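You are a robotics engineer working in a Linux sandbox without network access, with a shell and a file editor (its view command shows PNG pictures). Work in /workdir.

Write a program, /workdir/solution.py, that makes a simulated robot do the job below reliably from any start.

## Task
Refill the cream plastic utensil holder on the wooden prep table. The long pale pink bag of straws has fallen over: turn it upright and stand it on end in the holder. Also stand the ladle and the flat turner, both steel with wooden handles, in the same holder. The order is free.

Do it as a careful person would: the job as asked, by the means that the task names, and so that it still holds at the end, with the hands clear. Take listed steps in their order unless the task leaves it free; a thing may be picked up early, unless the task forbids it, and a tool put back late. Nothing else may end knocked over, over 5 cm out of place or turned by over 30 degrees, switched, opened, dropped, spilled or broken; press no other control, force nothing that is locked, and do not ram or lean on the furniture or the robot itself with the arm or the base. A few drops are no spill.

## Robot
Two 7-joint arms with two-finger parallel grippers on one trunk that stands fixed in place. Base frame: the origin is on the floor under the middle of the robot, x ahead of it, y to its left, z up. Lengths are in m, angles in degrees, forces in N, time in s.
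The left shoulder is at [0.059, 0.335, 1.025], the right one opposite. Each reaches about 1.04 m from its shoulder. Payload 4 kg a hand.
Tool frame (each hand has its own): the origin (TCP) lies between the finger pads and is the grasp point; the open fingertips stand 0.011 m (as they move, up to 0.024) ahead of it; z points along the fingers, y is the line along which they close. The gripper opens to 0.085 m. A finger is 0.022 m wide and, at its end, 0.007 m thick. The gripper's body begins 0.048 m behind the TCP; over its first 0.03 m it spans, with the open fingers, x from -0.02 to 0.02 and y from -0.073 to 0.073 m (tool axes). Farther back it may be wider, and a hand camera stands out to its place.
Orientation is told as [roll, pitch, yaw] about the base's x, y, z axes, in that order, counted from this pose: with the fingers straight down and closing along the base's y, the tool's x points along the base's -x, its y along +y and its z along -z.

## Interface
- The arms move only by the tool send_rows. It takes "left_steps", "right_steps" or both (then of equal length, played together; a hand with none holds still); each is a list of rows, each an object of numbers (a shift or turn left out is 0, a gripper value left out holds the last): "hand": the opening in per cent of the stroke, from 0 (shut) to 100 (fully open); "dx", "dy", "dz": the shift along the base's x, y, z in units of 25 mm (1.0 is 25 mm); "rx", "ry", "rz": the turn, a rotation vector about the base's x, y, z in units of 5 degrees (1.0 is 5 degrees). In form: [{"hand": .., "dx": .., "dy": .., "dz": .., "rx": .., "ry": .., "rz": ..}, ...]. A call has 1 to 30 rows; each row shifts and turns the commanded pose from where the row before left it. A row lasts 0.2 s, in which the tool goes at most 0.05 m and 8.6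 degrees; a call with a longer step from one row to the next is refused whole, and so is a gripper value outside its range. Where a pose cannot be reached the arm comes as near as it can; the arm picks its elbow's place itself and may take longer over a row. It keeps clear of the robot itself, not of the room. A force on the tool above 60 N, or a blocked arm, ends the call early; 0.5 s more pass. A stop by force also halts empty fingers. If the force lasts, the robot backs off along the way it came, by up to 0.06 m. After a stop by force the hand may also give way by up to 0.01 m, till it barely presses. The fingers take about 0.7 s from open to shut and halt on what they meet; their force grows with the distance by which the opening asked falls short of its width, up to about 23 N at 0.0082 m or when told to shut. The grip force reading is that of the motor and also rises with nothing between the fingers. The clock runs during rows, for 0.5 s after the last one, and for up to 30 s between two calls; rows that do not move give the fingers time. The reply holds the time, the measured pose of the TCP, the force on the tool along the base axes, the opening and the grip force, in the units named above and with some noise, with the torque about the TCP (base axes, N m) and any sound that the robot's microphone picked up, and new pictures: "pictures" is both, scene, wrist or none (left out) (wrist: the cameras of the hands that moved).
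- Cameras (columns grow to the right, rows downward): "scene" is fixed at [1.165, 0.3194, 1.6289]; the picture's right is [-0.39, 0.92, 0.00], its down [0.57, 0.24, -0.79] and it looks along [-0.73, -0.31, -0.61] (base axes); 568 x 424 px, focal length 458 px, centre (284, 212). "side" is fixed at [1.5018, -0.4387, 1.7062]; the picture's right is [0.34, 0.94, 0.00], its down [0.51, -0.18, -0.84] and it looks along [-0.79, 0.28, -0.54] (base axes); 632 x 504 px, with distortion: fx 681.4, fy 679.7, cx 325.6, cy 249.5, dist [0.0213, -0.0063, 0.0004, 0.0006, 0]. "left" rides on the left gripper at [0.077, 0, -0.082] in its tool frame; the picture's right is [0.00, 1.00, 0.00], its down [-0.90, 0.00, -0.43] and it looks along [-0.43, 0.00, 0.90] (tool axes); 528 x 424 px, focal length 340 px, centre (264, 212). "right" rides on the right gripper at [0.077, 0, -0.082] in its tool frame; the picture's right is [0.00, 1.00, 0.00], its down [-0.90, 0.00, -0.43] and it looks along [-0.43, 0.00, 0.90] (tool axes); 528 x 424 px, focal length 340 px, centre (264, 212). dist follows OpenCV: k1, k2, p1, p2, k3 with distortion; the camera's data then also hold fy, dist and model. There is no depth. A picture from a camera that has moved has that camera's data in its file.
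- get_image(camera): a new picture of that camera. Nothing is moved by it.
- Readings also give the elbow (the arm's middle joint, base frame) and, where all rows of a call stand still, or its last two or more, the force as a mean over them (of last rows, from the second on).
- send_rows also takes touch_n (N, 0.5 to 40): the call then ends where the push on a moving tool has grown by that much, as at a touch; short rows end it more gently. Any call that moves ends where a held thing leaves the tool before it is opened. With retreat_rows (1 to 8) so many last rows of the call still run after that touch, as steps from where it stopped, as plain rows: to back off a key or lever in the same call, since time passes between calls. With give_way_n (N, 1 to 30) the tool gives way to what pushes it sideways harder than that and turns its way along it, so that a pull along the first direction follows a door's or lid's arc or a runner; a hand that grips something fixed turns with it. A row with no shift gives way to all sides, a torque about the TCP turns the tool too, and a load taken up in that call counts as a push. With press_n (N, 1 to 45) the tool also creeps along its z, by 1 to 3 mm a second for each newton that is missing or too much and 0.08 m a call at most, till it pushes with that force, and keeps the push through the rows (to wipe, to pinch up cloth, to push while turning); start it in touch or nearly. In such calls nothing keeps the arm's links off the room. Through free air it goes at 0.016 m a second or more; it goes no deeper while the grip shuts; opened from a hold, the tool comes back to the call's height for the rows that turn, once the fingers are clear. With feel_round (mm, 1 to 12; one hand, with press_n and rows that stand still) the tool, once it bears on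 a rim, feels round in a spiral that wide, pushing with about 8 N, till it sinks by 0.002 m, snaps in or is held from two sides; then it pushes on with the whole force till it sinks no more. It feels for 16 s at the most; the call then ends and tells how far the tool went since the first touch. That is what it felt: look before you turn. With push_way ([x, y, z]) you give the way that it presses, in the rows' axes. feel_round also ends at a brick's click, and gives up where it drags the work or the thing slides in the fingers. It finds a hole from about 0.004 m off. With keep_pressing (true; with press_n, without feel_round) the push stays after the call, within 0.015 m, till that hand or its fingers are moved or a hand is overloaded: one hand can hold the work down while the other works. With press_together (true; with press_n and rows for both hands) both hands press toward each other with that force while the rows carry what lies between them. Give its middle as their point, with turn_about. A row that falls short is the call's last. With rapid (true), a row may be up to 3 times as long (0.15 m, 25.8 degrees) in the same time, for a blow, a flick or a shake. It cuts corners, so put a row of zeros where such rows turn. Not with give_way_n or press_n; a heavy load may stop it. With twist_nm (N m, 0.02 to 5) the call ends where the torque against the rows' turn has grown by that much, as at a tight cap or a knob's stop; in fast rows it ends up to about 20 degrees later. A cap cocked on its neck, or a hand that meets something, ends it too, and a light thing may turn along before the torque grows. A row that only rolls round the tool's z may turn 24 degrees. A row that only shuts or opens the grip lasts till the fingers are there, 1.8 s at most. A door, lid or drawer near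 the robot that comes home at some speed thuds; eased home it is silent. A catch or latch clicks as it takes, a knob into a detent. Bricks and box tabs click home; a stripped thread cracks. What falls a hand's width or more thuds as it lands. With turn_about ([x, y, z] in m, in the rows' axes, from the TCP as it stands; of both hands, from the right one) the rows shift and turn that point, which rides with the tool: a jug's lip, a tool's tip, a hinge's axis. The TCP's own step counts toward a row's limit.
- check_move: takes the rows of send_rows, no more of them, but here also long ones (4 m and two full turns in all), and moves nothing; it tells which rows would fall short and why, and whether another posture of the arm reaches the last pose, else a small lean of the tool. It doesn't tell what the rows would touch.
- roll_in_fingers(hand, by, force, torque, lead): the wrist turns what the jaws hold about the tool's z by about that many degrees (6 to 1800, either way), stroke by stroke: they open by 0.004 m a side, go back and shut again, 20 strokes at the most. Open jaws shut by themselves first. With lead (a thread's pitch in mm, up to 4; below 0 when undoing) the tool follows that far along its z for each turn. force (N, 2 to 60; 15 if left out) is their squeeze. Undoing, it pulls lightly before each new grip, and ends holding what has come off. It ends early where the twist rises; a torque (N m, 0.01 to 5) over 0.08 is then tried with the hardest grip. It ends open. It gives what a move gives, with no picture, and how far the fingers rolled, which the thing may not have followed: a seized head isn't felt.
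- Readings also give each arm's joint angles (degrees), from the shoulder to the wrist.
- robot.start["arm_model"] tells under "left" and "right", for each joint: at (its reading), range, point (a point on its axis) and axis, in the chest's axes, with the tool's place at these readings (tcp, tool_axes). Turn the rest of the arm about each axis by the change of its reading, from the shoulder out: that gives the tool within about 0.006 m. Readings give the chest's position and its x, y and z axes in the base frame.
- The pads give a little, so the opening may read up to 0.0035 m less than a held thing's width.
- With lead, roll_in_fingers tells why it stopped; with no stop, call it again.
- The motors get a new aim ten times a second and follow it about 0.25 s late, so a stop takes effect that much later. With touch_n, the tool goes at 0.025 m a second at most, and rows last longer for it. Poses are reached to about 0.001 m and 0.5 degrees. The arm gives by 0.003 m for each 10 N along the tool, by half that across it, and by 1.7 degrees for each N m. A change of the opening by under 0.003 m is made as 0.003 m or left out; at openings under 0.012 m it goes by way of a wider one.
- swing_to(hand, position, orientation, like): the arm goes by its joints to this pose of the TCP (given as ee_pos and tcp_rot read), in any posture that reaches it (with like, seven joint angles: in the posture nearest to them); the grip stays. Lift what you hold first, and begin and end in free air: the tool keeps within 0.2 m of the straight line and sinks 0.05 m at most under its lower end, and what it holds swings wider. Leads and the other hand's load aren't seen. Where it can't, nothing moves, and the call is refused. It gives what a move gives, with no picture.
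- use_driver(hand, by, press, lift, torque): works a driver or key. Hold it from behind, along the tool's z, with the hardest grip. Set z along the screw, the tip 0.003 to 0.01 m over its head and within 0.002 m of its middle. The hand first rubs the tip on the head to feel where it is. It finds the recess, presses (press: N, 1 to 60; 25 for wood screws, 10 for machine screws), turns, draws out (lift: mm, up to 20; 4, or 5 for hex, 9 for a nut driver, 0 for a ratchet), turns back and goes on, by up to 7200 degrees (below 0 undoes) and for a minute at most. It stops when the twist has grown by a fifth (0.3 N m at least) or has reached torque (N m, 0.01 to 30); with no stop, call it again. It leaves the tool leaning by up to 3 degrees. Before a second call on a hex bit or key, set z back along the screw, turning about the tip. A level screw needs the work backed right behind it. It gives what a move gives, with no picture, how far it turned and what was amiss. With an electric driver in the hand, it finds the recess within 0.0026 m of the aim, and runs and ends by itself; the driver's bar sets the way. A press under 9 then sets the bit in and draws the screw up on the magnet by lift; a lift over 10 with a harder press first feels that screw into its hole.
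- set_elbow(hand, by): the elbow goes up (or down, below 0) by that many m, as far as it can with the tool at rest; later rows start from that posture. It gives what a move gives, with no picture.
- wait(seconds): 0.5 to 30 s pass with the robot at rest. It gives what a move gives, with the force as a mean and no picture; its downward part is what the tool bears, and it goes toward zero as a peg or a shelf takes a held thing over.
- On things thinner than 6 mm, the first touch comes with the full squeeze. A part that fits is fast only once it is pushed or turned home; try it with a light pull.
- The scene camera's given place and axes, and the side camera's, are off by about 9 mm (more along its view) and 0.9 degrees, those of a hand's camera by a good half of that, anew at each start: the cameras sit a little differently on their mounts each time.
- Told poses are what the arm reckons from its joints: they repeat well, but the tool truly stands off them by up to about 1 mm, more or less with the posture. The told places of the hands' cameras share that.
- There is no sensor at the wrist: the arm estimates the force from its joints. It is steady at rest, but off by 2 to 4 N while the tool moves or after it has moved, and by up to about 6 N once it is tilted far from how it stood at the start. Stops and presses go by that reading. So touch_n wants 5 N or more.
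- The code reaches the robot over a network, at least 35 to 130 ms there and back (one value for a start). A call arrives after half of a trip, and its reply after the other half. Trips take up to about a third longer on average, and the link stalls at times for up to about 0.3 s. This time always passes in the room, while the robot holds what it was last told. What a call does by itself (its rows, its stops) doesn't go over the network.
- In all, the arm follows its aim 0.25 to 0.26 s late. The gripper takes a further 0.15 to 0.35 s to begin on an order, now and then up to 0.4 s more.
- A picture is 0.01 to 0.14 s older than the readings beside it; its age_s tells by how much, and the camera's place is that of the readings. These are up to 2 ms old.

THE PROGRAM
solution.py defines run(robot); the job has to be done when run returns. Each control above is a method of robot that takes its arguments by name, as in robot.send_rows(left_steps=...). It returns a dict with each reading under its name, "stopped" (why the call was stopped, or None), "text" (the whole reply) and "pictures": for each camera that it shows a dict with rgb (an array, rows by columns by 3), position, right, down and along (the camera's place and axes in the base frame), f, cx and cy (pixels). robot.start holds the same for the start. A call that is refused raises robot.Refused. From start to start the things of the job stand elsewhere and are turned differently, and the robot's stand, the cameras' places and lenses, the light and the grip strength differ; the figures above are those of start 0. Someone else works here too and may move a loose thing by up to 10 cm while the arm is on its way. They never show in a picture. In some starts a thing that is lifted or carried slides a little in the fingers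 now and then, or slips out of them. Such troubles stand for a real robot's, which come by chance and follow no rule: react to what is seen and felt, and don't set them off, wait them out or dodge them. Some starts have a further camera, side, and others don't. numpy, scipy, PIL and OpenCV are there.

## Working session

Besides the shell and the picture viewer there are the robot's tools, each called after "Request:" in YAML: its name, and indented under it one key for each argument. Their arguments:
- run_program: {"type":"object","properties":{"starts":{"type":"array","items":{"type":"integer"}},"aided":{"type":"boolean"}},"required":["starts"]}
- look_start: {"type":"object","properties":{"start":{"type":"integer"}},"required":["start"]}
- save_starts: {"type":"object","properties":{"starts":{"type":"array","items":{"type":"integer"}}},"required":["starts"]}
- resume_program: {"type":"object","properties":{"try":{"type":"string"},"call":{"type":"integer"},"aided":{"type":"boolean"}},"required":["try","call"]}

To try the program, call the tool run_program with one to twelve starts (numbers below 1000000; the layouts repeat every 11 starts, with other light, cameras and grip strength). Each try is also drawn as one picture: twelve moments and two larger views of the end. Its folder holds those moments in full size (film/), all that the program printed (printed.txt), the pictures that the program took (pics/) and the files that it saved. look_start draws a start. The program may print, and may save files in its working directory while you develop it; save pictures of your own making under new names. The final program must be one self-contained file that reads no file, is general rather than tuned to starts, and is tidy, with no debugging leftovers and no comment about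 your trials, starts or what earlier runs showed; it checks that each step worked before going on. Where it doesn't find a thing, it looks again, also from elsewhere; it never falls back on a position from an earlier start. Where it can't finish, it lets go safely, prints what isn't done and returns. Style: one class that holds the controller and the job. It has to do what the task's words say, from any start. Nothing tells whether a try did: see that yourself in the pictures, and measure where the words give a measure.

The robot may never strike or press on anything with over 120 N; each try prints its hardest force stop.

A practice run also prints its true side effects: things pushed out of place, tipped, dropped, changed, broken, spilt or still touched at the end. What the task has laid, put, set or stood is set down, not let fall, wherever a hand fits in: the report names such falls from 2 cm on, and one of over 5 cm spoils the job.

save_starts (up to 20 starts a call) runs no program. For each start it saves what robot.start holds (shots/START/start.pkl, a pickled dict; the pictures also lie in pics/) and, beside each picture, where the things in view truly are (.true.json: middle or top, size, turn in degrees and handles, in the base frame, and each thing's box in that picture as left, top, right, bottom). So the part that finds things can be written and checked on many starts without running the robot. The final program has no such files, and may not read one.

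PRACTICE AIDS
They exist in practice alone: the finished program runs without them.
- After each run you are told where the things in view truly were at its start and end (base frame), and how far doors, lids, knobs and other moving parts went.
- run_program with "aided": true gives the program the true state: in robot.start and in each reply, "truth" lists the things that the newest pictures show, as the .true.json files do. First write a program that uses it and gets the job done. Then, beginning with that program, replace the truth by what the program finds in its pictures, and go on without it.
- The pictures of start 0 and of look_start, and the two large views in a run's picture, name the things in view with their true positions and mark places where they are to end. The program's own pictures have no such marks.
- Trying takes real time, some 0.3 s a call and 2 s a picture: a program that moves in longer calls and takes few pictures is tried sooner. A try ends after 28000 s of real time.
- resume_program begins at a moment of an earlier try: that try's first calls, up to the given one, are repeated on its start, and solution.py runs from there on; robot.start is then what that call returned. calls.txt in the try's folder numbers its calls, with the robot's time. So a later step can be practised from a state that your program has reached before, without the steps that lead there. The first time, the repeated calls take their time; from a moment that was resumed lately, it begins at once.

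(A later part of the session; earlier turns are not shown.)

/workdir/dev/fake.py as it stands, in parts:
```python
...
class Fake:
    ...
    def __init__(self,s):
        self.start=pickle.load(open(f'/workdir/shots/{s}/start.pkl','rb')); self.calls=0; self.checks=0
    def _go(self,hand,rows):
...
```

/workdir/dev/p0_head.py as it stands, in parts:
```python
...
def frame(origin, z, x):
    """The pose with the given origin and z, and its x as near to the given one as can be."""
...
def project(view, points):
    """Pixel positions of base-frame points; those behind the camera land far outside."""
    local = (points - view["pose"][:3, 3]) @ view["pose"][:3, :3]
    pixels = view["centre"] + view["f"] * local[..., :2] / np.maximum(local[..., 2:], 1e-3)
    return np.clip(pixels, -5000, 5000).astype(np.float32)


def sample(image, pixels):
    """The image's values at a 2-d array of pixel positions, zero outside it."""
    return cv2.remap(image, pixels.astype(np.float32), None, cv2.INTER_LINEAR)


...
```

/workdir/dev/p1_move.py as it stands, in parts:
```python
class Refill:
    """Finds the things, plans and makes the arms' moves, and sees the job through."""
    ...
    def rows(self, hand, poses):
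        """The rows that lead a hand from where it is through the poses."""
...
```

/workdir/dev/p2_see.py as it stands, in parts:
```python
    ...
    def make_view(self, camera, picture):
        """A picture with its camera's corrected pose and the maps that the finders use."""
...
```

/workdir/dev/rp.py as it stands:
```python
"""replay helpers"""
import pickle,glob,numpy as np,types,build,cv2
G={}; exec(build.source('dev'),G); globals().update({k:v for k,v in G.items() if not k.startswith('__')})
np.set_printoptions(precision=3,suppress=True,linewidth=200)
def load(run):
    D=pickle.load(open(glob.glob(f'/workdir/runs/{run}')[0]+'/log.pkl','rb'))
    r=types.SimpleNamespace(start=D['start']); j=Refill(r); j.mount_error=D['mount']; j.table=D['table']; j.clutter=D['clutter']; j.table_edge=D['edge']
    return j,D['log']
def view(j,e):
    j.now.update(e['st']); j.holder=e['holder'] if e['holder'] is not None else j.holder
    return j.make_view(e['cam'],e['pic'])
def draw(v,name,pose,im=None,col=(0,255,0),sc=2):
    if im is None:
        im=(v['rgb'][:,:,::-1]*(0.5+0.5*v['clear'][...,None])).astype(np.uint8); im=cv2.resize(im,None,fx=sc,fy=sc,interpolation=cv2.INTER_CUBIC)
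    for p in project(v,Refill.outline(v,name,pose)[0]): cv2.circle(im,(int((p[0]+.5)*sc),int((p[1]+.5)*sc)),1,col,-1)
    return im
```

```bash
cd /workdir/dev; python3 show.py 011_start6 4 0.75 31 33 34 45 55 56 91 92 ; cp m.png m1.png; sed -n '/^387 /,/^402 /p;/^760 /,/^771 /p' ../runs/011_start6/trace.txt | cut -c1-150; sed -n 1,3p ../runs/011_start6/calls.txt | cut -c1-300
```

```text
387 stopped stopped in row 3 (left hand): the force on the tool changed by as much as was asked; the commanded pose now li
387   felt left [0.453 0.081 1.12 ] [ 0.     0.001 -0.078] [0.0, 1.4, 0.1]
Trouble with the turner: something is in the way in the holder
398 stopped stopped in row 7 (left hand): the held thing left the tool; the commanded pose is now the measured one
401 stopped stopped in row 15 (left hand): the force on the tool changed by as much as was asked; the commanded pose now l
401   felt left [0.575 0.522 0.815] [ 0.     0.    -0.007] [-0.3, 1.1, 1.1]
426 holder 0.859 [0.532 0.053 0.78 ] 113.649
426 turner 0.923 1.0 [0.562 0.393 0.784] -92.364
435 bag in holder 1080 [-0.013 -0.007  0.147]
435 ladle in holder 0.519 [ 0.019 -0.008 -0.005] [-0.379 -0.131  0.916]
458 holder 0.819 [0.532 0.053 0.78 ] 113.704
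458 turner 0.927 1.0 [0.563 0.393 0.784] -92.379
470 bag in holder 1333 [-0.014 -0.007  0.149]
470 ladle in holder 0.519 [ 0.031 -0.003  0.001] [-0.427 -0.149  0.892]
493 holder 0.808 [0.532 0.053 0.78 ] 113.689
493 turner 0.915 1.0 [0.563 0.393 0.784] -92.365
506 bag in holder 1001 [-0.012 -0.006  0.145]
506 ladle in holder 0.519 [ 0.037 -0.008  0.002] [-0.443 -0.129  0.887]
506 == turner real 2499.861
523 watch [ 0.392 -0.187  1.26 ] [ 0.477  0.819 -0.319] 0.914
523 way left 1.344 (0.035, 30, -1) heading -6.311 [0.034 0.018 0.004]
525   moved left [0.568 0.52  1.058] [-40.  48. -18.  41. -14. 107. 116.] 0.085
525 holder 0.771 [0.533 0.057 0.78 ] 113.809
525 again turner 0.961 0.001
527   moved left [0.568 0.518 0.928] [-42.  51. -18.  59. -12.  87. 123.] 0.045
527 holder 0.798 [0.533 0.057 0.78 ] 113.731
527 again turner 0.883 0.001
529   moved left [0.567 0.518 0.838] [-42.  57. -18.  64. -11.  77. 126.] 0.045
531   felt left [0.568 0.518 0.808] [-0.    -0.     0.001] [-0.6, 1.1, 0.1]
532   grip left 0 0.018 37.7
535   moved left [0.567 0.518 1.058] [-40.  47. -18.  42. -13. 107. 116.] 0.018
540   moved left [0.448 0.083 1.301] [-21. -23. -52. 101.  21.  36. 136.] 0.018
540 holder 0.755 [0.533 0.057 0.78 ] 113.881
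540 in hand turner 0.727 [-0.024 -0.    -0.005] -5.169
540 watch [ 0.392 -0.187  1.26 ] [ 0.478  0.818 -0.319] 0.912
540 way left 0.398 None heading -6.119 [0.034 0.018 0.004]
542   moved left [0.452 0.086 1.309] [-18. -18. -52.  94.  20.  45. 140.] 0.018
542 holder 0.766 [0.533 0.057 0.78 ] 113.833
542 in hand turner 0.803 [ 0.    -0.     0.012] -0.035
544   moved left [0.453 0.087 1.299] [-19. -19. -52.  96.  21.  43. 139.] 0.018
552 stopped stopped in row 8 (left hand): the force on the tool changed by as much as was asked; the commanded pose now li
554 stopped stopped in row 3 (left hand): the force on the tool changed by as much as was asked; the commanded pose now li
554   felt left [0.453 0.085 1.118] [-0.     0.001 -0.08 ] [-0.2, -0.3, 0.9]
Trouble with the turner: something is in the way in the holder
567   felt left [0.568 0.518 0.807] [-0.  0.  0.] [0.5, -0.4, 1.1]
568   grip left 0.045 0.045 0.1
594 holder 0.846 [0.531 0.054 0.78 ] 113.607
594 turner 0.922 1.0 [0.563 0.39  0.784] -92.481
603 bag in holder 1102 [-0.012 -0.007  0.148]
603 ladle in holder 0.538 [0.031 0.001 0.   ] [-0.419 -0.163  0.893]
627 holder 0.816 [0.531 0.053 0.78 ] 113.7
627 turner 0.936 1.0 [0.563 0.39  0.784] -92.475
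636 bag in holder 1352 [-0.014 -0.007  0.149]
636 ladle in holder 0.56 [ 0.03  -0.002 -0.   ] [-0.421 -0.153  0.894]
636 == turner real 3127.178
653 watch [ 0.392 -0.187  1.26 ] [ 0.475  0.819 -0.321] 0.915
653 way left 1.328 (0.035, 30, -1) heading -6.3 [0.034 0.018 0.004]
656   moved left [0.569 0.517 1.058] [-40.  48. -19.  41. -13. 107. 115.] 0.085
656 holder 0.758 [0.533 0.057 0.78 ] 113.628
656 again turner 0.963 0.0
658   moved left [0.568 0.517 0.929] [-42.  51. -19.  59. -11.  87. 122.] 0.045
658 holder 0.79 [0.533 0.057 0.78 ] 113.693
658 again turner 0.87 0.002
659   moved left [0.569 0.515 0.838] [-42.  57. -19.  65. -10.  76. 125.] 0.045
661   felt left [0.568 0.515 0.808] [-0. -0.  0.] [-1.1, 0.8, 1.5]
663   grip left 0 0.018 37.2
666   moved left [0.568 0.515 1.058] [-40.  48. -20.  41. -13. 107. 115.] 0.018
671   moved left [0.449 0.083 1.301] [-21. -23. -52. 101.  21.  36. 137.] 0.018
671 holder 0.766 [0.533 0.057 0.78 ] 113.767
671 in hand turner 0.638 [-0.018 -0.     0.005] -3.634
673   moved left [0.45  0.087 1.299] [-19. -20. -51.  98.  20.  41. 139.] 0.018
682 stopped stopped in row 9 (left hand): the force on the tool changed by as much as was asked; the commanded pose now li
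683 stopped stopped in row 3 (left hand): the force on the tool changed by as much as was asked; the commanded pose now li
683   felt left [0.449 0.086 1.117] [ 0.001  0.001 -0.078] [-0.7, -0.1, 1.3]
Trouble with the turner: something is in the way in the holder
696   felt left [0.57  0.515 0.808] [-0.001  0.    -0.   ] [-1.0, -0.4, 2.2]
697   grip left 0.045 0.045 0.0
724 holder 0.83 [0.531 0.054 0.78 ] 113.603
724 turner 0.927 1.0 [0.564 0.389 0.784] -92.738
733 bag in holder 1120 [-0.013 -0.007  0.148]
733 ladle in holder 0.558 [0.036 0.001 0.003] [-0.442 -0.164  0.882]
733 == turner real 3584.682
750 watch [ 0.392 -0.187  1.26 ] [ 0.479  0.818 -0.319] 0.913
750 way left 1.411 (0.035, 30, -1) heading -6.397 [0.034 0.018 0.004]
752   moved left [0.57  0.516 1.058] [-36.  47.  -9.  41. -20. 108. 118.] 0.085
752 holder 0.807 [0.533 0.058 0.78 ] 113.687
752 again turner 0.95 0.001
754   moved left [0.571 0.515 0.927] [-37.  50.  -9.  58. -18.  89. 126.] 0.045
754 holder 0.788 [0.533 0.057 0.78 ] 113.678
754 again turner 0.889 0.002
756   moved left [0.57  0.514 0.838] [-37.  56.  -8.  64. -18.  78. 131.] 0.045
758   felt left [0.57  0.515 0.808] [ 0.001 -0.    -0.   ] [-0.2, 1.2, 0.6]
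760   grip left 0 0.018 37.7
760   grip left 0 0.018 37.7
761 stopped stopped in row 5 (left hand): the held thing left the tool; the commanded pose is now the measured one
761 stopped stopped in row 5 (left hand): the held thing left the tool; the commanded pose is now the measured one
761   moved left [0.57  0.515 0.941] [-37.  49.  -8.  58. -19.  90. 126.] 0.0
761   moved left [0.57  0.515 0.941] [-37.  49.  -8.  58. -19.  90. 126.] 0.0
Trouble with the turner: stopped in row 5 (left hand): the held thing left the tool; the commanded pose is now the measured one
Trouble with the turner: stopped in row 5 (left hand): the held thing left the tool; the commanded pose is now the measured one
782 holder 0.842 [0.531 0.054 0.78 ] 113.573
782 holder 0.842 [0.531 0.054 0.78 ] 113.573
782 turner 0.935 1.0 [0.567 0.4   0.784] -93.366
782 turner 0.935 1.0 [0.567 0.4   0.784] -93.366
791 bag in holder 1192 [-0.016 -0.006  0.148]
791 bag in holder 1192 [-0.016 -0.006  0.148]
791 ladle in holder 0.558 [ 0.029 -0.007 -0.002] [-0.413 -0.133  0.901]
791 ladle in holder 0.558 [ 0.029 -0.007 -0.002] [-0.413 -0.133  0.901]
791 == turner real 3779.973
791 == turner real 3779.973
810 watch [ 0.393 -0.188  1.26 ] [ 0.478  0.821 -0.312] 0.915
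810 watch [ 0.393 -0.188  1.26 ] [ 0.478  0.821 -0.312] 0.915
810 way left 1.68 (0.035, 30, -1) heading -6.427 [0.034 0.018 0.004]
810 way left 1.68 (0.035, 30, -1) heading -6.427 [0.034 0.018 0.004]
814   moved left [0.575 0.526 1.058] [-34.  49.  -2.  37. -24. 111. 120.] 0.085
814   moved left [0.575 0.526 1.058] [-34.  49.  -2.  37. -24. 111. 120.] 0.085
814 holder 0.79 [0.533 0.057 0.78 ] 113.759
814 holder 0.79 [0.533 0.057 0.78 ] 113.759
814 again turner 0.955 0.001
814 again turner 0.955 0.001
816   moved left [0.574 0.527 0.928] [-34.  52.  -1.  55. -23.  92. 130.] 0.045
816   moved left [0.574 0.527 0.928] [-34.  52.  -1.  55. -23.  92. 130.] 0.045
816 holder 0.785 [0.533 0.057 0.78 ] 113.666
816 holder 0.785 [0.533 0.057 0.78 ] 113.666
816 again turner 0.893 0.001
816 again turner 0.893 0.001
817   moved left [0.574 0.525 0.839] [-34.  57.   0.  61. -24.  82. 135.] 0.045
817   moved left [0.574 0.525 0.839] [-34.  57.   0.  61. -24.  82. 135.] 0.045
820   felt left [0.574 0.526 0.808] [ 0.001 -0.    -0.   ] [-0.1, 0.8, 1.3]
820   felt left [0.574 0.526 0.808] [ 0.001 -0.    -0.   ] [-0.1, 0.8, 1.3]
822   grip left 0 0.018 37.7
822   grip left 0 0.018 37.7
823 stopped stopped in row 5 (left hand): the held thing left the tool; the commanded pose is now the measured one
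823 stopped stopped in row 5 (left hand): the held thing left the tool; the commanded pose is now the measured one
823   moved left [0.573 0.525 0.927] [-34.  51.   0.  56. -24.  92. 131.] 0.0
823   moved left [0.573 0.525 0.927] [-34.  51.   0.  56. -24.  92. 131.] 0.0
Trouble with the turner: stopped in row 5 (left hand): the held thing left the tool; the commanded pose is now the measured one
Trouble with the turner: stopped in row 5 (left hand): the held thing left the tool; the commanded pose is now the measured one
849 holder 0.84 [0.531 0.054 0.78 ] 113.546
849 holder 0.84 [0.531 0.054 0.78 ] 113.546
849 turner 0.916 1.0 [0.567 0.408 0.784] -93.69
849 turner 0.916 1.0 [0.567 0.408 0.784] -93.69
860 bag in holder 1104 [-0.012 -0.007  0.148]
860 bag in holder 1104 [-0.012 -0.007  0.148]
860 ladle in holder 0.558 [ 0.022 -0.007 -0.004] [-0.389 -0.132  0.912]
860 ladle in holder 0.558 [ 0.022 -0.007 -0.004] [-0.389 -0.132  0.912]
860 == turner real 4003.027
860 == turner real 4003.027
877 watch [ 0.393 -0.187  1.26 ] [ 0.473  0.82  -0.324] 0.917
877 watch [ 0.393 -0.187  1.26 ] [ 0.473  0.82  -0.324] 0.917
877 way left 1.715 (0.035, 30, -1) heading -6.454 [0.034 0.018 0.004]
877 way left 1.715 (0.035, 30, -1) heading -6.454 [0.034 0.018 0.004]
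880   moved left [0.575 0.535 1.059] [-37.  51.  -9.  33. -19. 112. 119.] 0.085
880   moved left [0.575 0.535 1.059] [-37.  51.  -9.  33. -19. 112. 119.] 0.085
880 holder 0.728 [0.533 0.058 0.78 ] 113.841
880 holder 0.728 [0.533 0.058 0.78 ] 113.841
880 again turner 0.975 0.001
880 again turner 0.975 0.001
881   moved left [0.574 0.534 0.927] [-38.  53. -10.  53. -17.  92. 127.] 0.045
881   moved left [0.574 0.534 0.927] [-38.  53. -10.  53. -17.  92. 127.] 0.045
881 holder 0.801 [0.533 0.058 0.78 ] 113.841
881 holder 0.801 [0.533 0.058 0.78 ] 113.841
881 again turner 0.913 0.001
881 again turner 0.913 0.001
883   moved left [0.575 0.532 0.838] [-38.  58.  -8.  59. -17.  82. 131.] 0.045
883   moved left [0.575 0.532 0.838] [-38.  58.  -8.  59. -17.  82. 131.] 0.045
885   felt left [0.576 0.533 0.808] [-0.001 -0.    -0.   ] [0.5, 0.0, 0.7]
885   felt left [0.576 0.533 0.808] [-0.001 -0.    -0.   ] [0.5, 0.0, 0.7]
887   grip left 0 0.018 38.3
887   grip left 0 0.018 38.3
889   moved left [0.575 0.533 1.058] [-37.  50. -11.  34. -18. 112. 119.] 0.018
889   moved left [0.575 0.533 1.058] [-37.  50. -11.  34. -18. 112. 119.] 0.018
895   moved left [0.448 0.083 1.301] [-23. -25. -52. 101.  15.  35. 141.] 0.018
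895   moved left [0.448 0.083 1.301] [-23. -25. -52. 101.  15.  35. 141.] 0.018
895 holder 0.774 [0.533 0.058 0.78 ] 113.879
895 holder 0.774 [0.533 0.058 0.78 ] 113.879
895 in hand turner 0.819 [-0.021  0.     0.007] -4.416
895 in hand turner 0.819 [-0.021  0.     0.007] -4.416
896   moved left [0.451 0.089 1.298] [-23. -21. -53.  97.  15.  42. 143.] 0.018
896   moved left [0.451 0.089 1.298] [-23. -21. -53.  97.  15.  42. 143.] 0.018
905 stopped stopped in row 9 (left hand): the force on the tool changed by as much as was asked; the commanded pose now li
905 stopped stopped in row 9 (left hand): the force on the tool changed by as much as was asked; the commanded pose now li
906 stopped stopped in row 3 (left hand): the force on the tool changed by as much as was asked; the commanded pose now li
906 stopped stopped in row 3 (left hand): the force on the tool changed by as much as was asked; the commanded pose now li
906   felt left [0.451 0.087 1.116] [-0.     0.    -0.079] [0.0, -0.4, 1.0]
906   felt left [0.451 0.087 1.116] [-0.     0.    -0.079] [0.0, -0.4, 1.0]
Trouble with the turner: something is in the way in the holder
Trouble with the turner: something is in the way in the holder
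920   felt left [0.576 0.533 0.809] [ 0.  0. -0.] [-0.8, 0.3, 2.9]
920   felt left [0.576 0.533 0.809] [ 0.  0. -0.] [-0.8, 0.3, 2.9]
921   grip left 0.045 0.045 0.1
921   grip left 0.045 0.045 0.1
947 holder 0.849 [0.531 0.054 0.78 ] 113.56
947 holder 0.849 [0.531 0.054 0.78 ] 113.56
947 turner 0.921 1.0 [0.568 0.398 0.784] -93.809
947 turner 0.921 1.0 [0.568 0.398 0.784] -93.809
957 bag in holder 1081 [-0.013 -0.007  0.148]
957 bag in holder 1081 [-0.013 -0.007  0.148]
957 ladle in holder 0.538 [ 0.018 -0.008 -0.006] [-0.376 -0.131  0.917]
957 ladle in holder 0.538 [ 0.018 -0.008 -0.006] [-0.376 -0.131  0.917]
981 holder 0.825 [0.531 0.054 0.78 ] 113.632
981 holder 0.825 [0.531 0.054 0.78 ] 113.632
981 turner 0.925 1.0 [0.568 0.398 0.784] -93.769
981 turner 0.925 1.0 [0.568 0.398 0.784] -93.769
993 bag in holder 1207 [-0.011 -0.008  0.148]
993 bag in holder 1207 [-0.011 -0.008  0.148]
993 ladle in holder 0.52 [ 0.034 -0.003  0.003] [-0.447 -0.151  0.882]
993 ladle in holder 0.52 [ 0.034 -0.003  0.003] [-0.447 -0.151  0.882]
1016 holder 0.811 [0.531 0.054 0.78 ] 113.628
1016 holder 0.811 [0.531 0.054 0.78 ] 113.628
1016 turner 0.906 1.0 [0.568 0.398 0.784] -93.79
1016 turner 0.906 1.0 [0.568 0.398 0.784] -93.79
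1030 bag in holder 971 [-0.011 -0.006  0.145]
1030 bag in holder 971 [-0.011 -0.006  0.145]
1030 ladle in holder 0.493 [-0.002  0.018  0.   ] [-0.038  0.103  0.994]
1030 ladle in holder 0.493 [-0.002  0.018  0.   ] [-0.038  0.103  0.994]
1030 == turner real 4637.063
1030 == turner real 4637.063
1047 watch [ 0.392 -0.187  1.261] [ 0.473  0.821 -0.321] 0.917
1047 watch [ 0.392 -0.187  1.261] [ 0.473  0.821 -0.321] 0.917
1047 way left 1.59 (0.035, 30, -1) heading -6.372 [0.034 0.018 0.004]
1047 way left 1.59 (0.035, 30, -1) heading -6.372 [0.034 0.018 0.004]
1050   moved left [0.576 0.524 1.059] [-39.  50. -19.  35. -12. 110. 116.] 0.085
1050   moved left [0.576 0.524 1.059] [-39.  50. -19.  35. -12. 110. 116.] 0.085
1050 holder 0.774 [0.533 0.058 0.78 ] 113.61
1050 holder 0.774 [0.533 0.058 0.78 ] 113.61
1050 again turner 0.963 0.001
1050 again turner 0.963 0.001
1052   moved left [0.576 0.523 0.928] [-41.  53. -19.  55. -10.  90. 123.] 0.045
1052   moved left [0.576 0.523 0.928] [-41.  53. -19.  55. -10.  90. 123.] 0.045
1052 holder 0.804 [0.533 0.058 0.78 ] 113.691
1052 holder 0.804 [0.533 0.058 0.78 ] 113.691
1052 again turner 0.89 0.001
1052 again turner 0.89 0.001
1054   moved left [0.576 0.523 0.838] [-41.  59. -19.  60.  -9.  80. 126.] 0.045
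1054   moved left [0.576 0.523 0.838] [-41.  59. -19.  60.  -9.  80. 126.] 0.045
1056   felt left [0.576 0.522 0.809] [-0.     0.    -0.001] [0.4, -1.1, -0.4]
1056   felt left [0.576 0.522 0.809] [-0.     0.    -0.001] [0.4, -1.1, -0.4]
1057   grip left 0 0.018 37.9
1057   grip left 0 0.018 37.9
1060 stopped stopped in row 9 (left hand): the held thing left the tool; the commanded pose is now the measured one
1060 stopped stopped in row 9 (left hand): the held thing left the tool; the commanded pose is now the measured one
1060   moved left [0.576 0.523 1.032] [-40.  50. -19.  42. -12. 105. 117.] 0.0
1060   moved left [0.576 0.523 1.032] [-40.  50. -19.  42. -12. 105. 117.] 0.0
Trouble with the turner: stopped in row 9 (left hand): the held thing left the tool; the commanded pose is now the measured one
Trouble with the turner: stopped in row 9 (left hand): the held thing left the tool; the commanded pose is now the measured one
1083 holder 0.833 [0.531 0.054 0.78 ] 113.591
1083 holder 0.833 [0.531 0.054 0.78 ] 113.591
1083 turner 0.922 1.0 [0.563 0.401 0.784] -91.757
1083 turner 0.922 1.0 [0.563 0.401 0.784] -91.757
1093 bag in holder 1113 [-0.013 -0.007  0.148]
1093 bag in holder 1113 [-0.013 -0.007  0.148]
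1093 ladle in holder 0.538 [ 0.025 -0.004 -0.003] [-0.397 -0.144  0.907]
1093 ladle in holder 0.538 [ 0.025 -0.004 -0.003] [-0.397 -0.144  0.907]
1116 holder 0.805 [0.531 0.053 0.78 ] 113.626
1116 holder 0.805 [0.531 0.053 0.78 ] 113.626
1116 turner 0.92 1.0 [0.563 0.401 0.784] -91.72
1116 turner 0.92 1.0 [0.563 0.401 0.784] -91.72
1128 bag in holder 1401 [-0.014 -0.007  0.149]
1128 bag in holder 1401 [-0.014 -0.007  0.149]
1128 ladle in holder 0.5 [ 0.029  0.    -0.   ] [-0.418 -0.163  0.894]
1128 ladle in holder 0.5 [ 0.029  0.    -0.   ] [-0.418 -0.163  0.894]
1151 holder 0.787 [0.531 0.054 0.78 ] 113.66
1151 holder 0.787 [0.531 0.054 0.78 ] 113.66
1151 turner 0.913 1.0 [0.563 0.4   0.784] -91.748
1151 turner 0.913 1.0 [0.563 0.4   0.784] -91.748
1165 bag in holder 969 [-0.012 -0.006  0.145]
1165 bag in holder 969 [-0.012 -0.006  0.145]
1165 ladle in holder 0.507 [0.002 0.018 0.   ] [-0.051  0.104  0.993]
1165 ladle in holder 0.507 [0.002 0.018 0.   ] [-0.051  0.104  0.993]
Not standing in the holder: ladle, turner
Not standing in the holder: ladle, turner
1177 real 5140.276
1177 real 5140.276
1 0.3 s check_move
2 2.3 s send_rows
3 5.0 s swing_to
```

View /workdir/dev/m1.png

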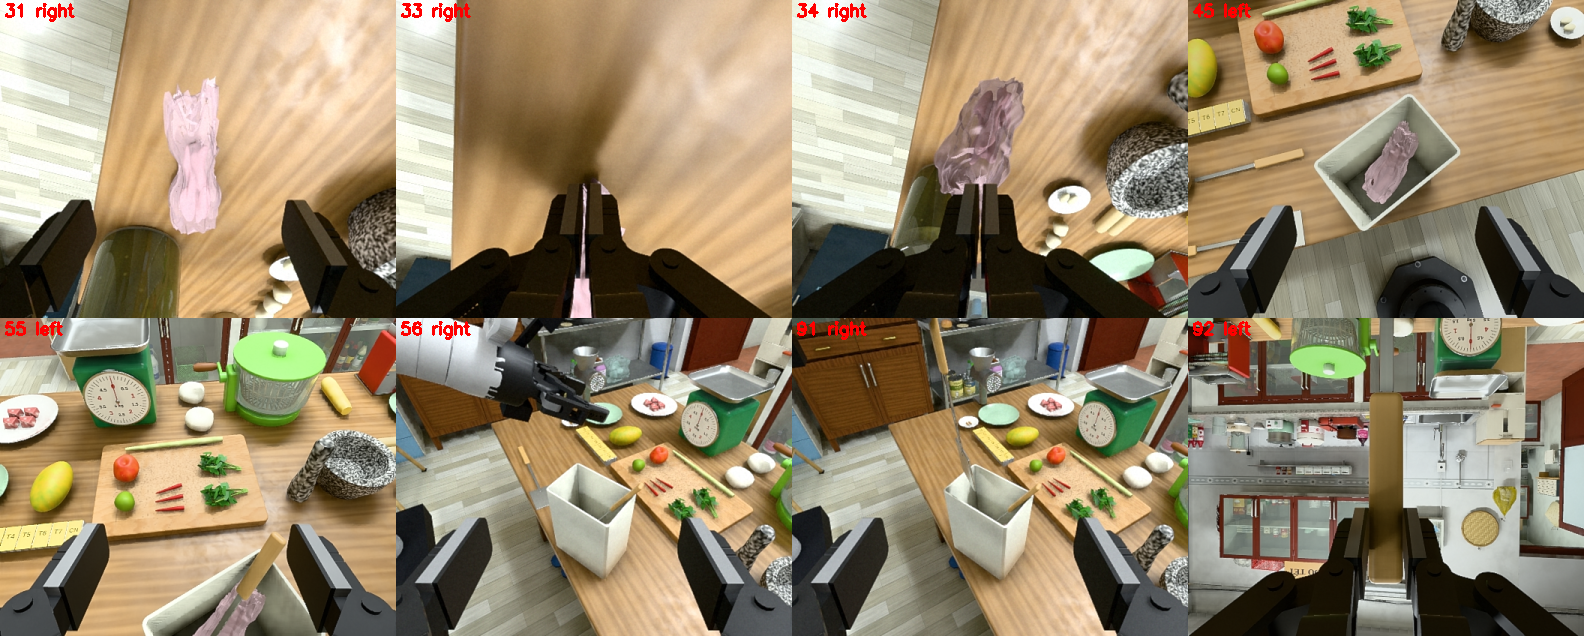

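```bash
cd /workdir; for s in 0 1 2 3 4 8 9 10 16 18; do echo "--- $s"; grep -E "in hand|(ladle|turner) in holder| way left|grip left 0 " runs/011_start$s/trace.txt | sed 's/heading/h/; s/  */ /g; s/\[ /[/g' | cut -c1-84 | awk '/grip left/{printf "  g%s/%s\n",$5,$6; next}{print}' ; done
```

```text
--- 0
89 way left 0.572 (0.035, 10, 1) h -7.775 [-0.029 -0.011 0.001]
  g0.018/22.9
109 in hand ladle 0.748 [0.001 -0. 0.002] 0.448
127 ladle in holder 0.76 [0.035 -0.023 0.006] [-0.42 0.255 0.871]
152 way left 0.631 (0.085, 0, 1) h 0.0 [0.469 0.46 0.783]
  g0.0/12.8
197 ladle in holder 0.594 [-0.023 -0.006 -0.008] [-0.019 -0.173 0.985]
215 way left 1.255 (0.085, -15, 1) h -60.367 [0.508 0.349 0.783]
  g0.018/22.8
254 way left 1.384 (0.035, 10, 1) h -7.464 [0.029 -0.019 0.004]
  g0.018/22.8
274 in hand turner 0.749 [0.003 0. 0.004] -0.273
291 turner in holder 0.741 [0.033 -0.034 0.003] [-0.021 -0.05 0.999]
--- 1
92 way left 0.736 (0.035, 10, 1) h 4.969 [-0.029 -0.011 0.001]
  g0.018/30.0
112 in hand ladle 0.675 [0.001 -0. 0.003] 0.59
131 ladle in holder 0.781 [0.017 -0.045 0.01 ] [-0.026 0.385 0.922]
155 way left 1.076 (0.085, -15, 1) h -90.093 [0.521 0.52 0.782]
  g0.018/29.9
192 way left 1.075 (0.035, 20, 1) h 36.496 [-0.034 0.018 0.004]
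  g0.0/24.2
233 ladle in holder 0.57 [-0.025 -0.012 -0.009] [-0.018 -0.149 0.989]
250 way left 0.559 (0.035, 30, 1) h 7.157 [-0.029 0.019 0.004]
  g0.018/29.8
268 in hand turner 0.776 [0.017 -0. -0.003] -2.852
286 turner in holder 0.682 [-0.027 0.018 0.004] [-0.004 0.108 0.994]
--- 2
227 way left 0.579 (0.035, 10, 1) h -0.062 [-0.029 -0.011 0.001]
  g0.018/28.0
247 in hand ladle 0.505 [-0.022 0. -0.042] 5.185
249 way left 0.265 None h -14.623 [-0.034 -0.01 0.001]
251 in hand ladle 0.562 [0.004 0. 0.009] -1.007
269 ladle in holder 0.676 [-0.025 0.017 -0.001] [-0.013 0.104 0.995]
287 way left 1.405 (0.035, 30, -1) h -30.122 [-0.024 -0.018 0.004]
  g0.018/27.8
307 in hand turner 0.688 [-0. -0. 0.003] -0.065
326 turner in holder 0.795 [-0.033 0.019 0. ] [-0.142 0.1 0.985]
--- 3
92 way left 0.795 (0.085, 0, 1) h 0.0 [0.509 0.484 0.785]
  g0.018/36.9
127 way left 0.32 (0.035, 20, 1) h -67.857 [-0.024 -0.011 0.001]
  g0.018/36.7
143 in hand ladle 0.878 [-0.048 -0. 0.004] 10.789
143 way left 0.028 None h -67.856 [-0.024 -0.011 0.001]
145 in hand ladle 0.879 [0.001 -0. -0. ] -0.27
162 ladle in holder 0.743 [-0.023 -0.009 0.002] [0.001 -0.156 0.988]
174 way left 1.316 (0.035, 20, 1) h -67.813 [-0.024 0.019 0.004]
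  g0.018/36.9
191 in hand turner 0.814 [-0.011 0. 0.002] 2.614
208 turner in holder 0.756 [-0.023 0.012 0.005] [-0.002 0.128 0.992]
--- 4
137 way left 0.672 (0.035, 0, 1) h -123.876 [0.024 0.011 0.001]
  g0.018/28.7
154 in hand ladle 0.457 [0.001 -0. -0.002] 0.084
171 ladle in holder 0.614 [0.015 0.005 0.002] [0.035 0.165 0.986]
182 way left 2.561 (0.035, 0, 1) h -109.183 [-0.034 0.018 0.004]
  g0.018/28.3
199 in hand turner 0.769 [-0. -0. -0.002] 0.274
217 turner in holder 0.73 [-0.023 -0.008 0.001] [0.308 0.227 0.924]
--- 8
92 way left 0.849 (0.035, 10, 1) h -102.145 [0.024 0.011 0.001]
  g0.018/39.1
109 in hand ladle 0.71 [-0. 0. 0.002] 0.987
126 ladle in holder 0.536 [-0.02 0.006 -0.002] [0.387 -0.095 0.917]
154 ladle in holder 0.691 [0.009 0.004 0.002] [-0.046 0.158 0.986]
170 way left 1.19 (0.035, 10, 1) h -102.632 [0.029 -0.018 0.004]
  g0.018/38.5
187 in hand turner 0.711 [-0.002 0. 0.002] 0.793
205 turner in holder 0.73 [0.029 -0.025 0.004] [-0.003 -0.176 0.984]
--- 9
89 way left 0.54 (0.035, 10, 1) h -103.445 [0.029 0.011 0.001]
  g0.018/28.2
106 in hand ladle 0.823 [-0. -0. 0.002] 0.596
123 ladle in holder 0.679 [0.005 0.017 0.001] [-0.027 0.115 0.993]
134 way left 0.831 (0.035, 20, 1) h -104.249 [0.029 -0.019 0.004]
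  g0.018/27.8
161 in hand turner 0.828 [-0.04 0. 0. ] 8.601
161 way left 0.243 None h -89.416 [0.029 -0.018 0.004]
164 in hand turner 0.88 [-0. 0. -0.] 0.183
182 turner in holder 0.725 [0.018 0.001 -0.002] [-0.325 -0.21 0.922]
--- 10
88 way left 0.558 (0.035, 20, -1) h 16.963 [-0.029 -0.011 0.001]
  g0.018/29.9
108 in hand ladle 0.77 [-0.004 0. 0.002] -1.014
126 ladle in holder 0.788 [-0.039 -0.005 -0.001] [-0.138 0.034 0.99 ]
144 way left 0.8 (0.035, 20, 1) h -12.144 [-0.029 0.018 0.004]
  g0.018/29.1
163 in hand turner 0.738 [-0.003 0. 0.001] 0.284
181 turner in holder 0.606 [-0.026 -0.001 0.006] [0.053 0.162 0.985]
--- 16
123 way left 0.871 (0.035, 0, 1) h -49.67 [0.024 -0.011 0.001]
  g0.018/30.0
150 in hand ladle 0.805 [-0.002 0. 0. ] 1.11
168 ladle in holder 0.846 [0.083 -0.025 0.002] [-0.431 0.123 0.894]
184 way left 0.784 (0.035, 20, 1) h -64.221 [-0.024 -0.018 0.004]
  g0.018/29.2
203 in hand turner 0.766 [0. -0. 0.002] 0.013
221 turner in holder 0.598 [-0.025 -0.024 0.004] [-0.024 -0.085 0.996]
--- 18
100 way left 0.527 (0.035, 0, 1) h -97.437 [0.024 0.011 0.001]
  g0.018/28.0
117 in hand ladle 0.842 [-0.001 0. 0.001] 0.055
135 ladle in holder 0.698 [0.013 0.009 0.002] [0.039 0.158 0.987]
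147 way left 1.355 (0.035, 10, 1) h -97.951 [0.024 -0.019 0.004]
  g0.018/28.4
165 in hand turner 0.851 [-0.037 -0. 0.002] 7.7
165 way left 0.607 None h -97.749 [0.024 -0.019 0.004]
167 in hand turner 0.794 [0.001 0. -0.002] -0.343
185 turner in holder 0.82 [0.022 -0.014 0.005] [0.004 -0.13 0.991]
```

```bash
cd /workdir/dev; cat > hist.py <<'E'
"""hist.py run...: true poses in the holder's frame, when they change"""
import pickle,sys,numpy as np,glob
for run in sys.argv[1:]:
  for d in sorted(glob.glob(f'/workdir/runs/{run}'),key=lambda d:(len(d),d)):
    L=pickle.load(open(d+'/log.pkl','rb'))['log']; H=None; last={}; print('--',d.split('/')[-1])
    for i,e in enumerate(L):
        T={t['name']:t for t in e['truth'] or []}
        if 'utensil holder' in T: H=T['utensil holder']
        if H is None or e['holder'] is None: continue
        a=np.radians(H['yaw']); R=np.array([[np.cos(a),np.sin(a),0],[-np.sin(a),np.cos(a),0],[0,0,1]])
        if R[0]@e['holder'][:3,0]<0: R[:2]*=-1
        f=lambda p: R@(np.array(p)-[*H['centre'][:2],.784]); mm=lambda p: ' '.join('%d'%round(1000*x) for x in p)
        out=[]
        for n in ('straw bag','ladle','turner'):
            if n not in T: continue
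            t=T[n]; c=f(t['centre'])
            if np.abs(c[:2]).max()>0.09 or c[2]>0.2: continue
            if n in last and np.abs(last[n]-c).max()<0.006: continue
            last[n]=c
            if n=='straw bag': out.append(f"bag c[{mm(c)}] top{round(1000*(t['top_z']-.784))} "+'|'.join(mm(f(p)) for p in t['corners']))
            else:
                y,tl=np.radians([t['yaw'],t['tilt']]); ax=R@np.array([-np.cos(y)*np.cos(tl),-np.sin(y)*np.cos(tl),np.sin(tl)]); h=t['size'][0]/2
                out.append(f"{n} c[{mm(c)}] foot[{mm(c-h*ax)}] top[{mm(c+h*ax)}] lean{abs(90-t['tilt'])}")
        if out: print(i,round(e['st']['clock']),'; '.join(out))
E
python3 hist.py '011_*'
```

```text
-- 011_start0
20 61 bag c[45 2 136] top220 29 37 76|14 2 48|38 -27 96|77 1 214
22 75 bag c[42 13 85] top174 46 46 118|1 12 12|36 -26 25|70 12 134
32 127 ladle c[-28 -22 138] foot[-28 0 -2] top[-29 -44 278] lean9
64 291 turner c[27 -38 150] foot[26 -27 0] top[27 -48 300] lean4
-- 011_start1
20 65 bag c[40 -4 136] top219 30 24 111|7 -1 48|36 -38 101|72 3 210
22 78 bag c[43 11 84] top173 61 43 168|7 16 24|32 -33 1|67 -2 96
32 131 ladle c[-26 -25 139] foot[-26 -8 -2] top[-26 -42 280] lean7
64 286 turner c[-27 35 149] foot[-27 50 0] top[-27 19 298] lean6
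-- 011_start2
45 190 bag c[34 6 141] top232 9 43 85|-3 -2 57|54 -22 185|55 15 169
47 203 bag c[44 -5 78] top165 54 32 74|11 38 4|3 -5 3|70 -45 129
59 269 ladle c[-50 -31 140] foot[-45 -31 -2] top[-55 -31 282] lean2
69 326 turner c[-31 -30 149] foot[-20 -12 0] top[-42 -48 298] lean8
-- 011_start3
20 62 bag c[43 3 136] top220 -1 21 66|56 -25 147|77 -3 214|11 35 52
22 76 bag c[43 -1 87] top177 5 4 26|56 -30 73|69 -2 174|38 25 126
40 162 bag c[43 14 85] top172 6 4 12|49 -26 25|69 36 170|35 45 118; ladle c[-23 -23 138] foot[-24 -1 -2] top[-23 -45 278] lean9
50 208 turner c[-23 35 149] foot[-23 51 0] top[-23 19 298] lean6
-- 011_start4
26 106 bag c[-52 4 122] top219 -41 29 80|-66 29 173|-52 -32 73|-30 -31 47
28 119 bag c[-51 13 85] top176 -39 39 120|-69 45 171|-48 -34 2|-30 -32 15
38 171 ladle c[22 23 139] foot[22 3 -2] top[22 43 280] lean8
48 217 bag c[-40 13 58] top142 -8 35 43|-59 41 63|-53 -32 11|-21 -36 7; ladle c[30 12 135] foot[31 -20 -3] top[30 44 273] lean13; turner c[-36 14 141] foot[-25 -43 3] top[-47 72 279] lean23
-- 011_start6
35 166 bag c[-23 -15 62] top140 37 31 16|-68 -6 98|-65 -44 134|46 -22 10
55 239 bag c[-21 -13 56] top133 34 40 6|-69 -7 104|-69 -43 124|53 -14 4; ladle c[-9 -18 121] foot[56 7 -3] top[-73 -43 245] lean29
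-- 011_start8
20 61 bag c[-24 4 151] top225 20 33 74|-73 3 215|-52 -20 186|20 -10 71
22 73 bag c[-38 -4 77] top163 7 31 5|-64 16 98|-69 -33 105|11 -23 16
32 126 ladle c[15 19 137] foot[27 -2 -3] top[3 41 277] lean10
54 205 turner c[36 -35 156] foot[43 -43 6] top[29 -27 306] lean4
-- 011_start9
20 58 bag c[-32 3 147] top226 -2 31 62|-73 2 214|-52 -20 188|-1 -23 74
22 71 bag c[-39 -2 80] top168 2 27 2|-61 22 101|-69 -28 111|4 -27 15
32 123 ladle c[30 24 139] foot[27 4 -2] top[33 44 280] lean8
44 182 ladle c[51 24 137] foot[36 11 -4] top[66 37 278] lean8; turner c[30 14 140] foot[30 -43 1] top[30 70 279] lean22
-- 011_start10
20 58 bag c[25 -3 149] top227 50 19 186|-10 22 77|-13 -33 67|67 -2 213
22 69 bag c[38 4 76] top163 69 32 105|-10 24 15|-8 -30 5|63 -17 98
32 126 ladle c[-37 -22 138] foot[-30 -1 -2] top[-43 -43 278] lean9
42 181 bag c[41 12 69] top156 68 44 96|-7 26 11|-6 -31 8|66 -6 77; ladle c[-51 -20 138] foot[-40 -1 -2] top[-62 -40 278] lean9; turner c[-48 31 153] foot[-52 35 3] top[-44 28 303] lean2
-- 011_start16
45 168 ladle c[25 -22 138] foot[25 1 -2] top[25 -44 278] lean9
55 221 turner c[-28 -32 149] foot[-24 -17 0] top[-33 -48 298] lean6
-- 011_start18
20 66 bag c[-48 -6 134] top219 -31 19 108|-54 23 161|-55 -39 86|-32 -42 61
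22 79 bag c[-49 -2 86] top176 -32 25 47|-68 24 173|-70 -22 125|-28 -37 13
32 135 ladle c[22 22 138] foot[22 0 -2] top[22 44 278] lean9
44 185 turner c[21 -35 149] foot[21 -50 0] top[21 -19 298] lean6
```

```bash
cd /workdir/dev
cat > t3.py <<'E'
from rp import *
j,L=load('011_start16'); ims=[]
for i in (1,3,5,7):
    v=view(j,L[i]); im=v['rgb'][:,:,::-1].copy(); m=v['pink']>0
    o=im.copy(); o[m]=(255,0,255); ims.append(np.vstack([im,o]))
    p=project(v,np.array([[.526,-.31,.81],[.52,-.35,.81],[.535,-.26,.8],[.62,-.3,.78]]))
    print(i,sample(v['colour']*[1,.5,.5],p[None])[0].round(2).tolist() if 0 else sample(np.float32(v['colour']*[1,.5,.5]),p[None])[0].round(2).tolist())
cv2.imwrite('m.png',cv2.resize(np.hstack(ims),None,fx=.7,fy=.7,interpolation=cv2.INTER_AREA))
for r in ('011_start2','011_start6'):
    j,L=load(r); print([(round(e['st']['clock']),e['st']['right_grasp_force'],e['st']['right_opening']) for e in L if e['holding'] and e['holding'][0]=='bag' and e['st']['right_opening']<.005])
E
python3 t3.py
```

```text
1 [[5.559999942779541, 0.009999999776482582, 0.009999999776482582], [5.559999942779541, 0.009999999776482582, 0.009999999776482582], [5.570000171661377, 0.0, 0.0], [5.570000171661377, 0.0, -0.11999999731779099]]
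3 [[5.550000190734863, 0.019999999552965164, 0.019999999552965164], [5.559999942779541, 0.019999999552965164, 0.009999999776482582], [5.570000171661377, 0.0, -0.0], [5.5, 0.07000000029802322, -0.27000001072883606]]
5 [[5.539999961853027, 0.029999999329447746, 0.019999999552965164], [5.539999961853027, 0.029999999329447746, 0.019999999552965164], [5.559999942779541, 0.009999999776482582, 0.0], [5.489999771118164, 0.07999999821186066, -0.27000001072883606]]
7 [[5.53000020980835, 0.03999999910593033, 0.019999999552965164], [5.539999961853027, 0.029999999329447746, 0.019999999552965164], [5.559999942779541, 0.009999999776482582, 0.009999999776482582], [5.53000020980835, 0.03999999910593033, -0.20999999344348907]]
[(94, 2.3, 0.0023), (97, 1.6, 0.002), (100, 0.5, 0.002), (100, 0.5, 0.002), (100, 0.5, 0.002), (173, 22.4, 0.002), (176, 22.8, 0.002), (185, 23.0, 0.002), (185, 23.0, 0.002), (185, 23.0, 0.002), (190, 22.2, 0.0017), (190, 22.2, 0.0017)]
[(154, 6.7, 0.002), (157, 6.9, 0.002)]
```

View /workdir/dev/m.png

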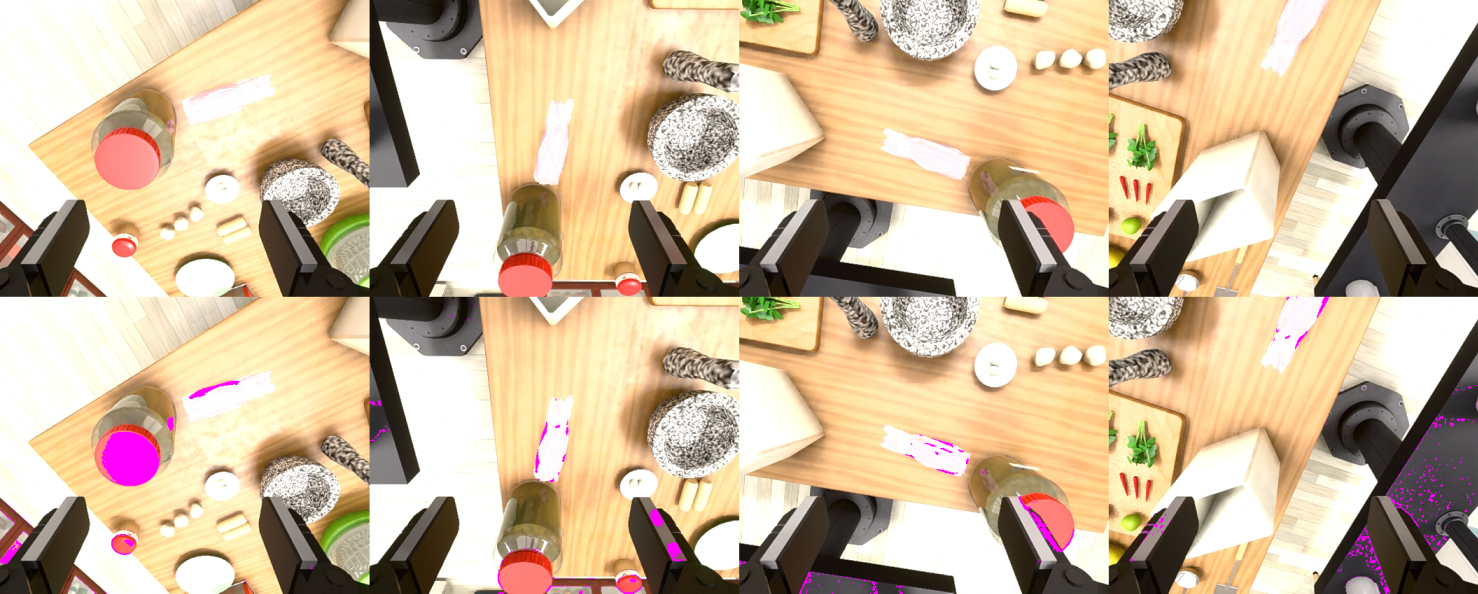

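Request:
save_starts:
  starts: [900,901,902,903,904,905,906,907,908,909,910,911,912,913,914,915,916,917,918,919]

```text
shots/900: start.pkl, pics/000_scene.true.json, pics/000_right.true.json, pics/000_left.true.json, pics/000_side.true.json
shots/901: start.pkl, pics/000_scene.true.json, pics/000_right.true.json, pics/000_left.true.json, pics/000_side.true.json
shots/902: start.pkl, pics/000_scene.true.json, pics/000_right.true.json, pics/000_left.true.json, pics/000_side.true.json
shots/903: start.pkl, pics/000_scene.true.json, pics/000_right.true.json, pics/000_left.true.json, pics/000_side.true.json
shots/904: start.pkl, pics/000_scene.true.json, pics/000_right.true.json, pics/000_left.true.json, pics/000_side.true.json
shots/905: start.pkl, pics/000_scene.true.json, pics/000_right.true.json, pics/000_left.true.json, pics/000_side.true.json
shots/906: start.pkl, pics/000_scene.true.json, pics/000_right.true.json, pics/000_left.true.json, pics/000_side.true.json
shots/907: start.pkl, pics/000_scene.true.json, pics/000_right.true.json, pics/000_left.true.json, pics/000_side.true.json
shots/908: start.pkl, pics/000_scene.true.json, pics/000_right.true.json, pics/000_left.true.json, pics/000_side.true.json
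shots/909: start.pkl, pics/000_scene.true.json, pics/000_right.true.json, pics/000_left.true.json, pics/000_side.true.json
shots/910: start.pkl, pics/000_scene.true.json, pics/000_right.true.json, pics/000_left.true.json, pics/000_side.true.json
shots/911: start.pkl, pics/000_scene.true.json, pics/000_right.true.json, pics/000_left.true.json, pics/000_side.true.json
shots/912: start.pkl, pics/000_scene.true.json, pics/000_right.true.json, pics/000_left.true.json, pics/000_side.true.json
shots/913: start.pkl, pics/000_scene.true.json, pics/000_right.true.json, pics/000_left.true.json, pics/000_side.true.json
shots/914: start.pkl, pics/000_scene.true.json, pics/000_right.true.json, pics/000_left.true.json, pics/000_side.true.json
shots/915: start.pkl, pics/000_scene.true.json, pics/000_right.true.json, pics/000_left.true.json, pics/000_side.true.json
shots/916: start.pkl, pics/000_scene.true.json, pics/000_right.true.json, pics/000_left.true.json, pics/000_side.true.json
shots/917: start.pkl, pics/000_scene.true.json, pics/000_right.true.json, pics/000_left.true.json, pics/000_side.true.json
shots/918: start.pkl, pics/000_scene.true.json, pics/000_right.true.json, pics/000_left.true.json, pics/000_side.true.json
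shots/919: start.pkl, pics/000_scene.true.json, pics/000_right.true.json, pics/000_left.true.json, pics/000_side.true.json
```

Request:
save_starts:
  starts: [920,921,922,923,924,925,926,927,928,929,930,931,932,933,934,935,936,937,938,939]

```text
shots/920: start.pkl, pics/000_scene.true.json, pics/000_right.true.json, pics/000_left.true.json, pics/000_side.true.json
shots/921: start.pkl, pics/000_scene.true.json, pics/000_right.true.json, pics/000_left.true.json, pics/000_side.true.json
shots/922: start.pkl, pics/000_scene.true.json, pics/000_right.true.json, pics/000_left.true.json, pics/000_side.true.json
shots/923: start.pkl, pics/000_scene.true.json, pics/000_right.true.json, pics/000_left.true.json, pics/000_side.true.json
shots/924: start.pkl, pics/000_scene.true.json, pics/000_right.true.json, pics/000_left.true.json, pics/000_side.true.json
shots/925: start.pkl, pics/000_scene.true.json, pics/000_right.true.json, pics/000_left.true.json, pics/000_side.true.json
shots/926: start.pkl, pics/000_scene.true.json, pics/000_right.true.json, pics/000_left.true.json, pics/000_side.true.json
shots/927: start.pkl, pics/000_scene.true.json, pics/000_right.true.json, pics/000_left.true.json, pics/000_side.true.json
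shots/928: start.pkl, pics/000_scene.true.json, pics/000_right.true.json, pics/000_left.true.json, pics/000_side.true.json
shots/929: start.pkl, pics/000_scene.true.json, pics/000_right.true.json, pics/000_left.true.json, pics/000_side.true.json
shots/930: start.pkl, pics/000_scene.true.json, pics/000_right.true.json, pics/000_left.true.json, pics/000_side.true.json
shots/931: start.pkl, pics/000_scene.true.json, pics/000_right.true.json, pics/000_left.true.json, pics/000_side.true.json
shots/932: start.pkl, pics/000_scene.true.json, pics/000_right.true.json, pics/000_left.true.json, pics/000_side.true.json
shots/933: start.pkl, pics/000_scene.true.json, pics/000_right.true.json, pics/000_left.true.json, pics/000_side.true.json
shots/934: start.pkl, pics/000_scene.true.json, pics/000_right.true.json, pics/000_left.true.json, pics/000_side.true.json
shots/935: start.pkl, pics/000_scene.true.json, pics/000_right.true.json, pics/000_left.true.json, pics/000_side.true.json
shots/936: start.pkl, pics/000_scene.true.json, pics/000_right.true.json, pics/000_left.true.json, pics/000_side.true.json
shots/937: start.pkl, pics/000_scene.true.json, pics/000_right.true.json, pics/000_left.true.json, pics/000_side.true.json
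shots/938: start.pkl, pics/000_scene.true.json, pics/000_right.true.json, pics/000_left.true.json, pics/000_side.true.json
shots/939: start.pkl, pics/000_scene.true.json, pics/000_right.true.json, pics/000_left.true.json, pics/000_side.true.json
```

```bash
cd /workdir/dev; cat > t4.py <<'E'
from rp import *
import json,os
tiles=[];rows=[]
for s in list(range(20))+list(range(900,940)):
    st=pickle.load(open(f'/workdir/shots/{s}/start.pkl','rb')); j=Refill(types.SimpleNamespace(start=st))
    for cam in ('right','left','scene'):
        v=j.make_view(cam,st['pictures'][cam]); T=json.load(open(f'/workdir/shots/{s}/pics/000_{cam}.true.json'))
        T=T if isinstance(T,list) else T.get('things',T)
        w=v['wood']>0; med=np.median(v['rgb'][w],0)
        rows.append((cam,s,*med,(v['rgb'].min(2)>250).mean()))
        b=[t for t in T if t['name']=='straw bag']
        if cam=='right' and b:
            c=project(v,np.array(b[0]['centre']))
            t=cv2.getRectSubPix(v['rgb'][:,:,::-1].copy(),(150,110),tuple(map(float,c))); cv2.putText(t,str(s),(2,12),0,.45,(255,0,0),1); tiles.append(t)
for cam in ('right','left','scene'):
    a=np.array([r[1:] for r in rows if r[0]==cam]); print(cam,'wood G pct',np.percentile(a[:,2],[0,10,50,90,100]),'R/G',np.percentile(np.log(a[:,1]/a[:,2]),[0,10,50,90,100]),'B/G',np.percentile(np.log(a[:,3]/a[:,2]),[0,10,50,90,100]),'bright:',a[np.argsort(-a[:,2])[:7],0].astype(int),'dark:',a[np.argsort(a[:,2])[:4],0].astype(int))
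while len(tiles)%10: tiles.append(0*tiles[0])
cv2.imwrite('m.png',np.vstack([np.hstack(tiles[k:k+10]) for k in range(0,len(tiles),10)]))
E
python3 t4.py
```

```text
right wood G pct [131.  138.8 155.5 178.1 189. ] R/G [0.156 0.185 0.228 0.259 0.277] B/G [-0.428 -0.399 -0.356 -0.319 -0.277] bright: [917  16 921 920 907   8 914] dark: [908   4 901 923]
left wood G pct [133.  142.7 156.  176.  182. ] R/G [0.167 0.198 0.232 0.264 0.285] B/G [-0.464 -0.422 -0.379 -0.349 -0.327] bright: [909 914 917   3  16  10 906] dark: [ 13 908 924   9]
scene wood G pct [127.  134.9 149.5 171.  187. ] R/G [0.146 0.198 0.245 0.278 0.311] B/G [-0.501 -0.44  -0.391 -0.335 -0.304] bright: [937 904 938 935 930  12 920] dark: [932 913   9 926]
```

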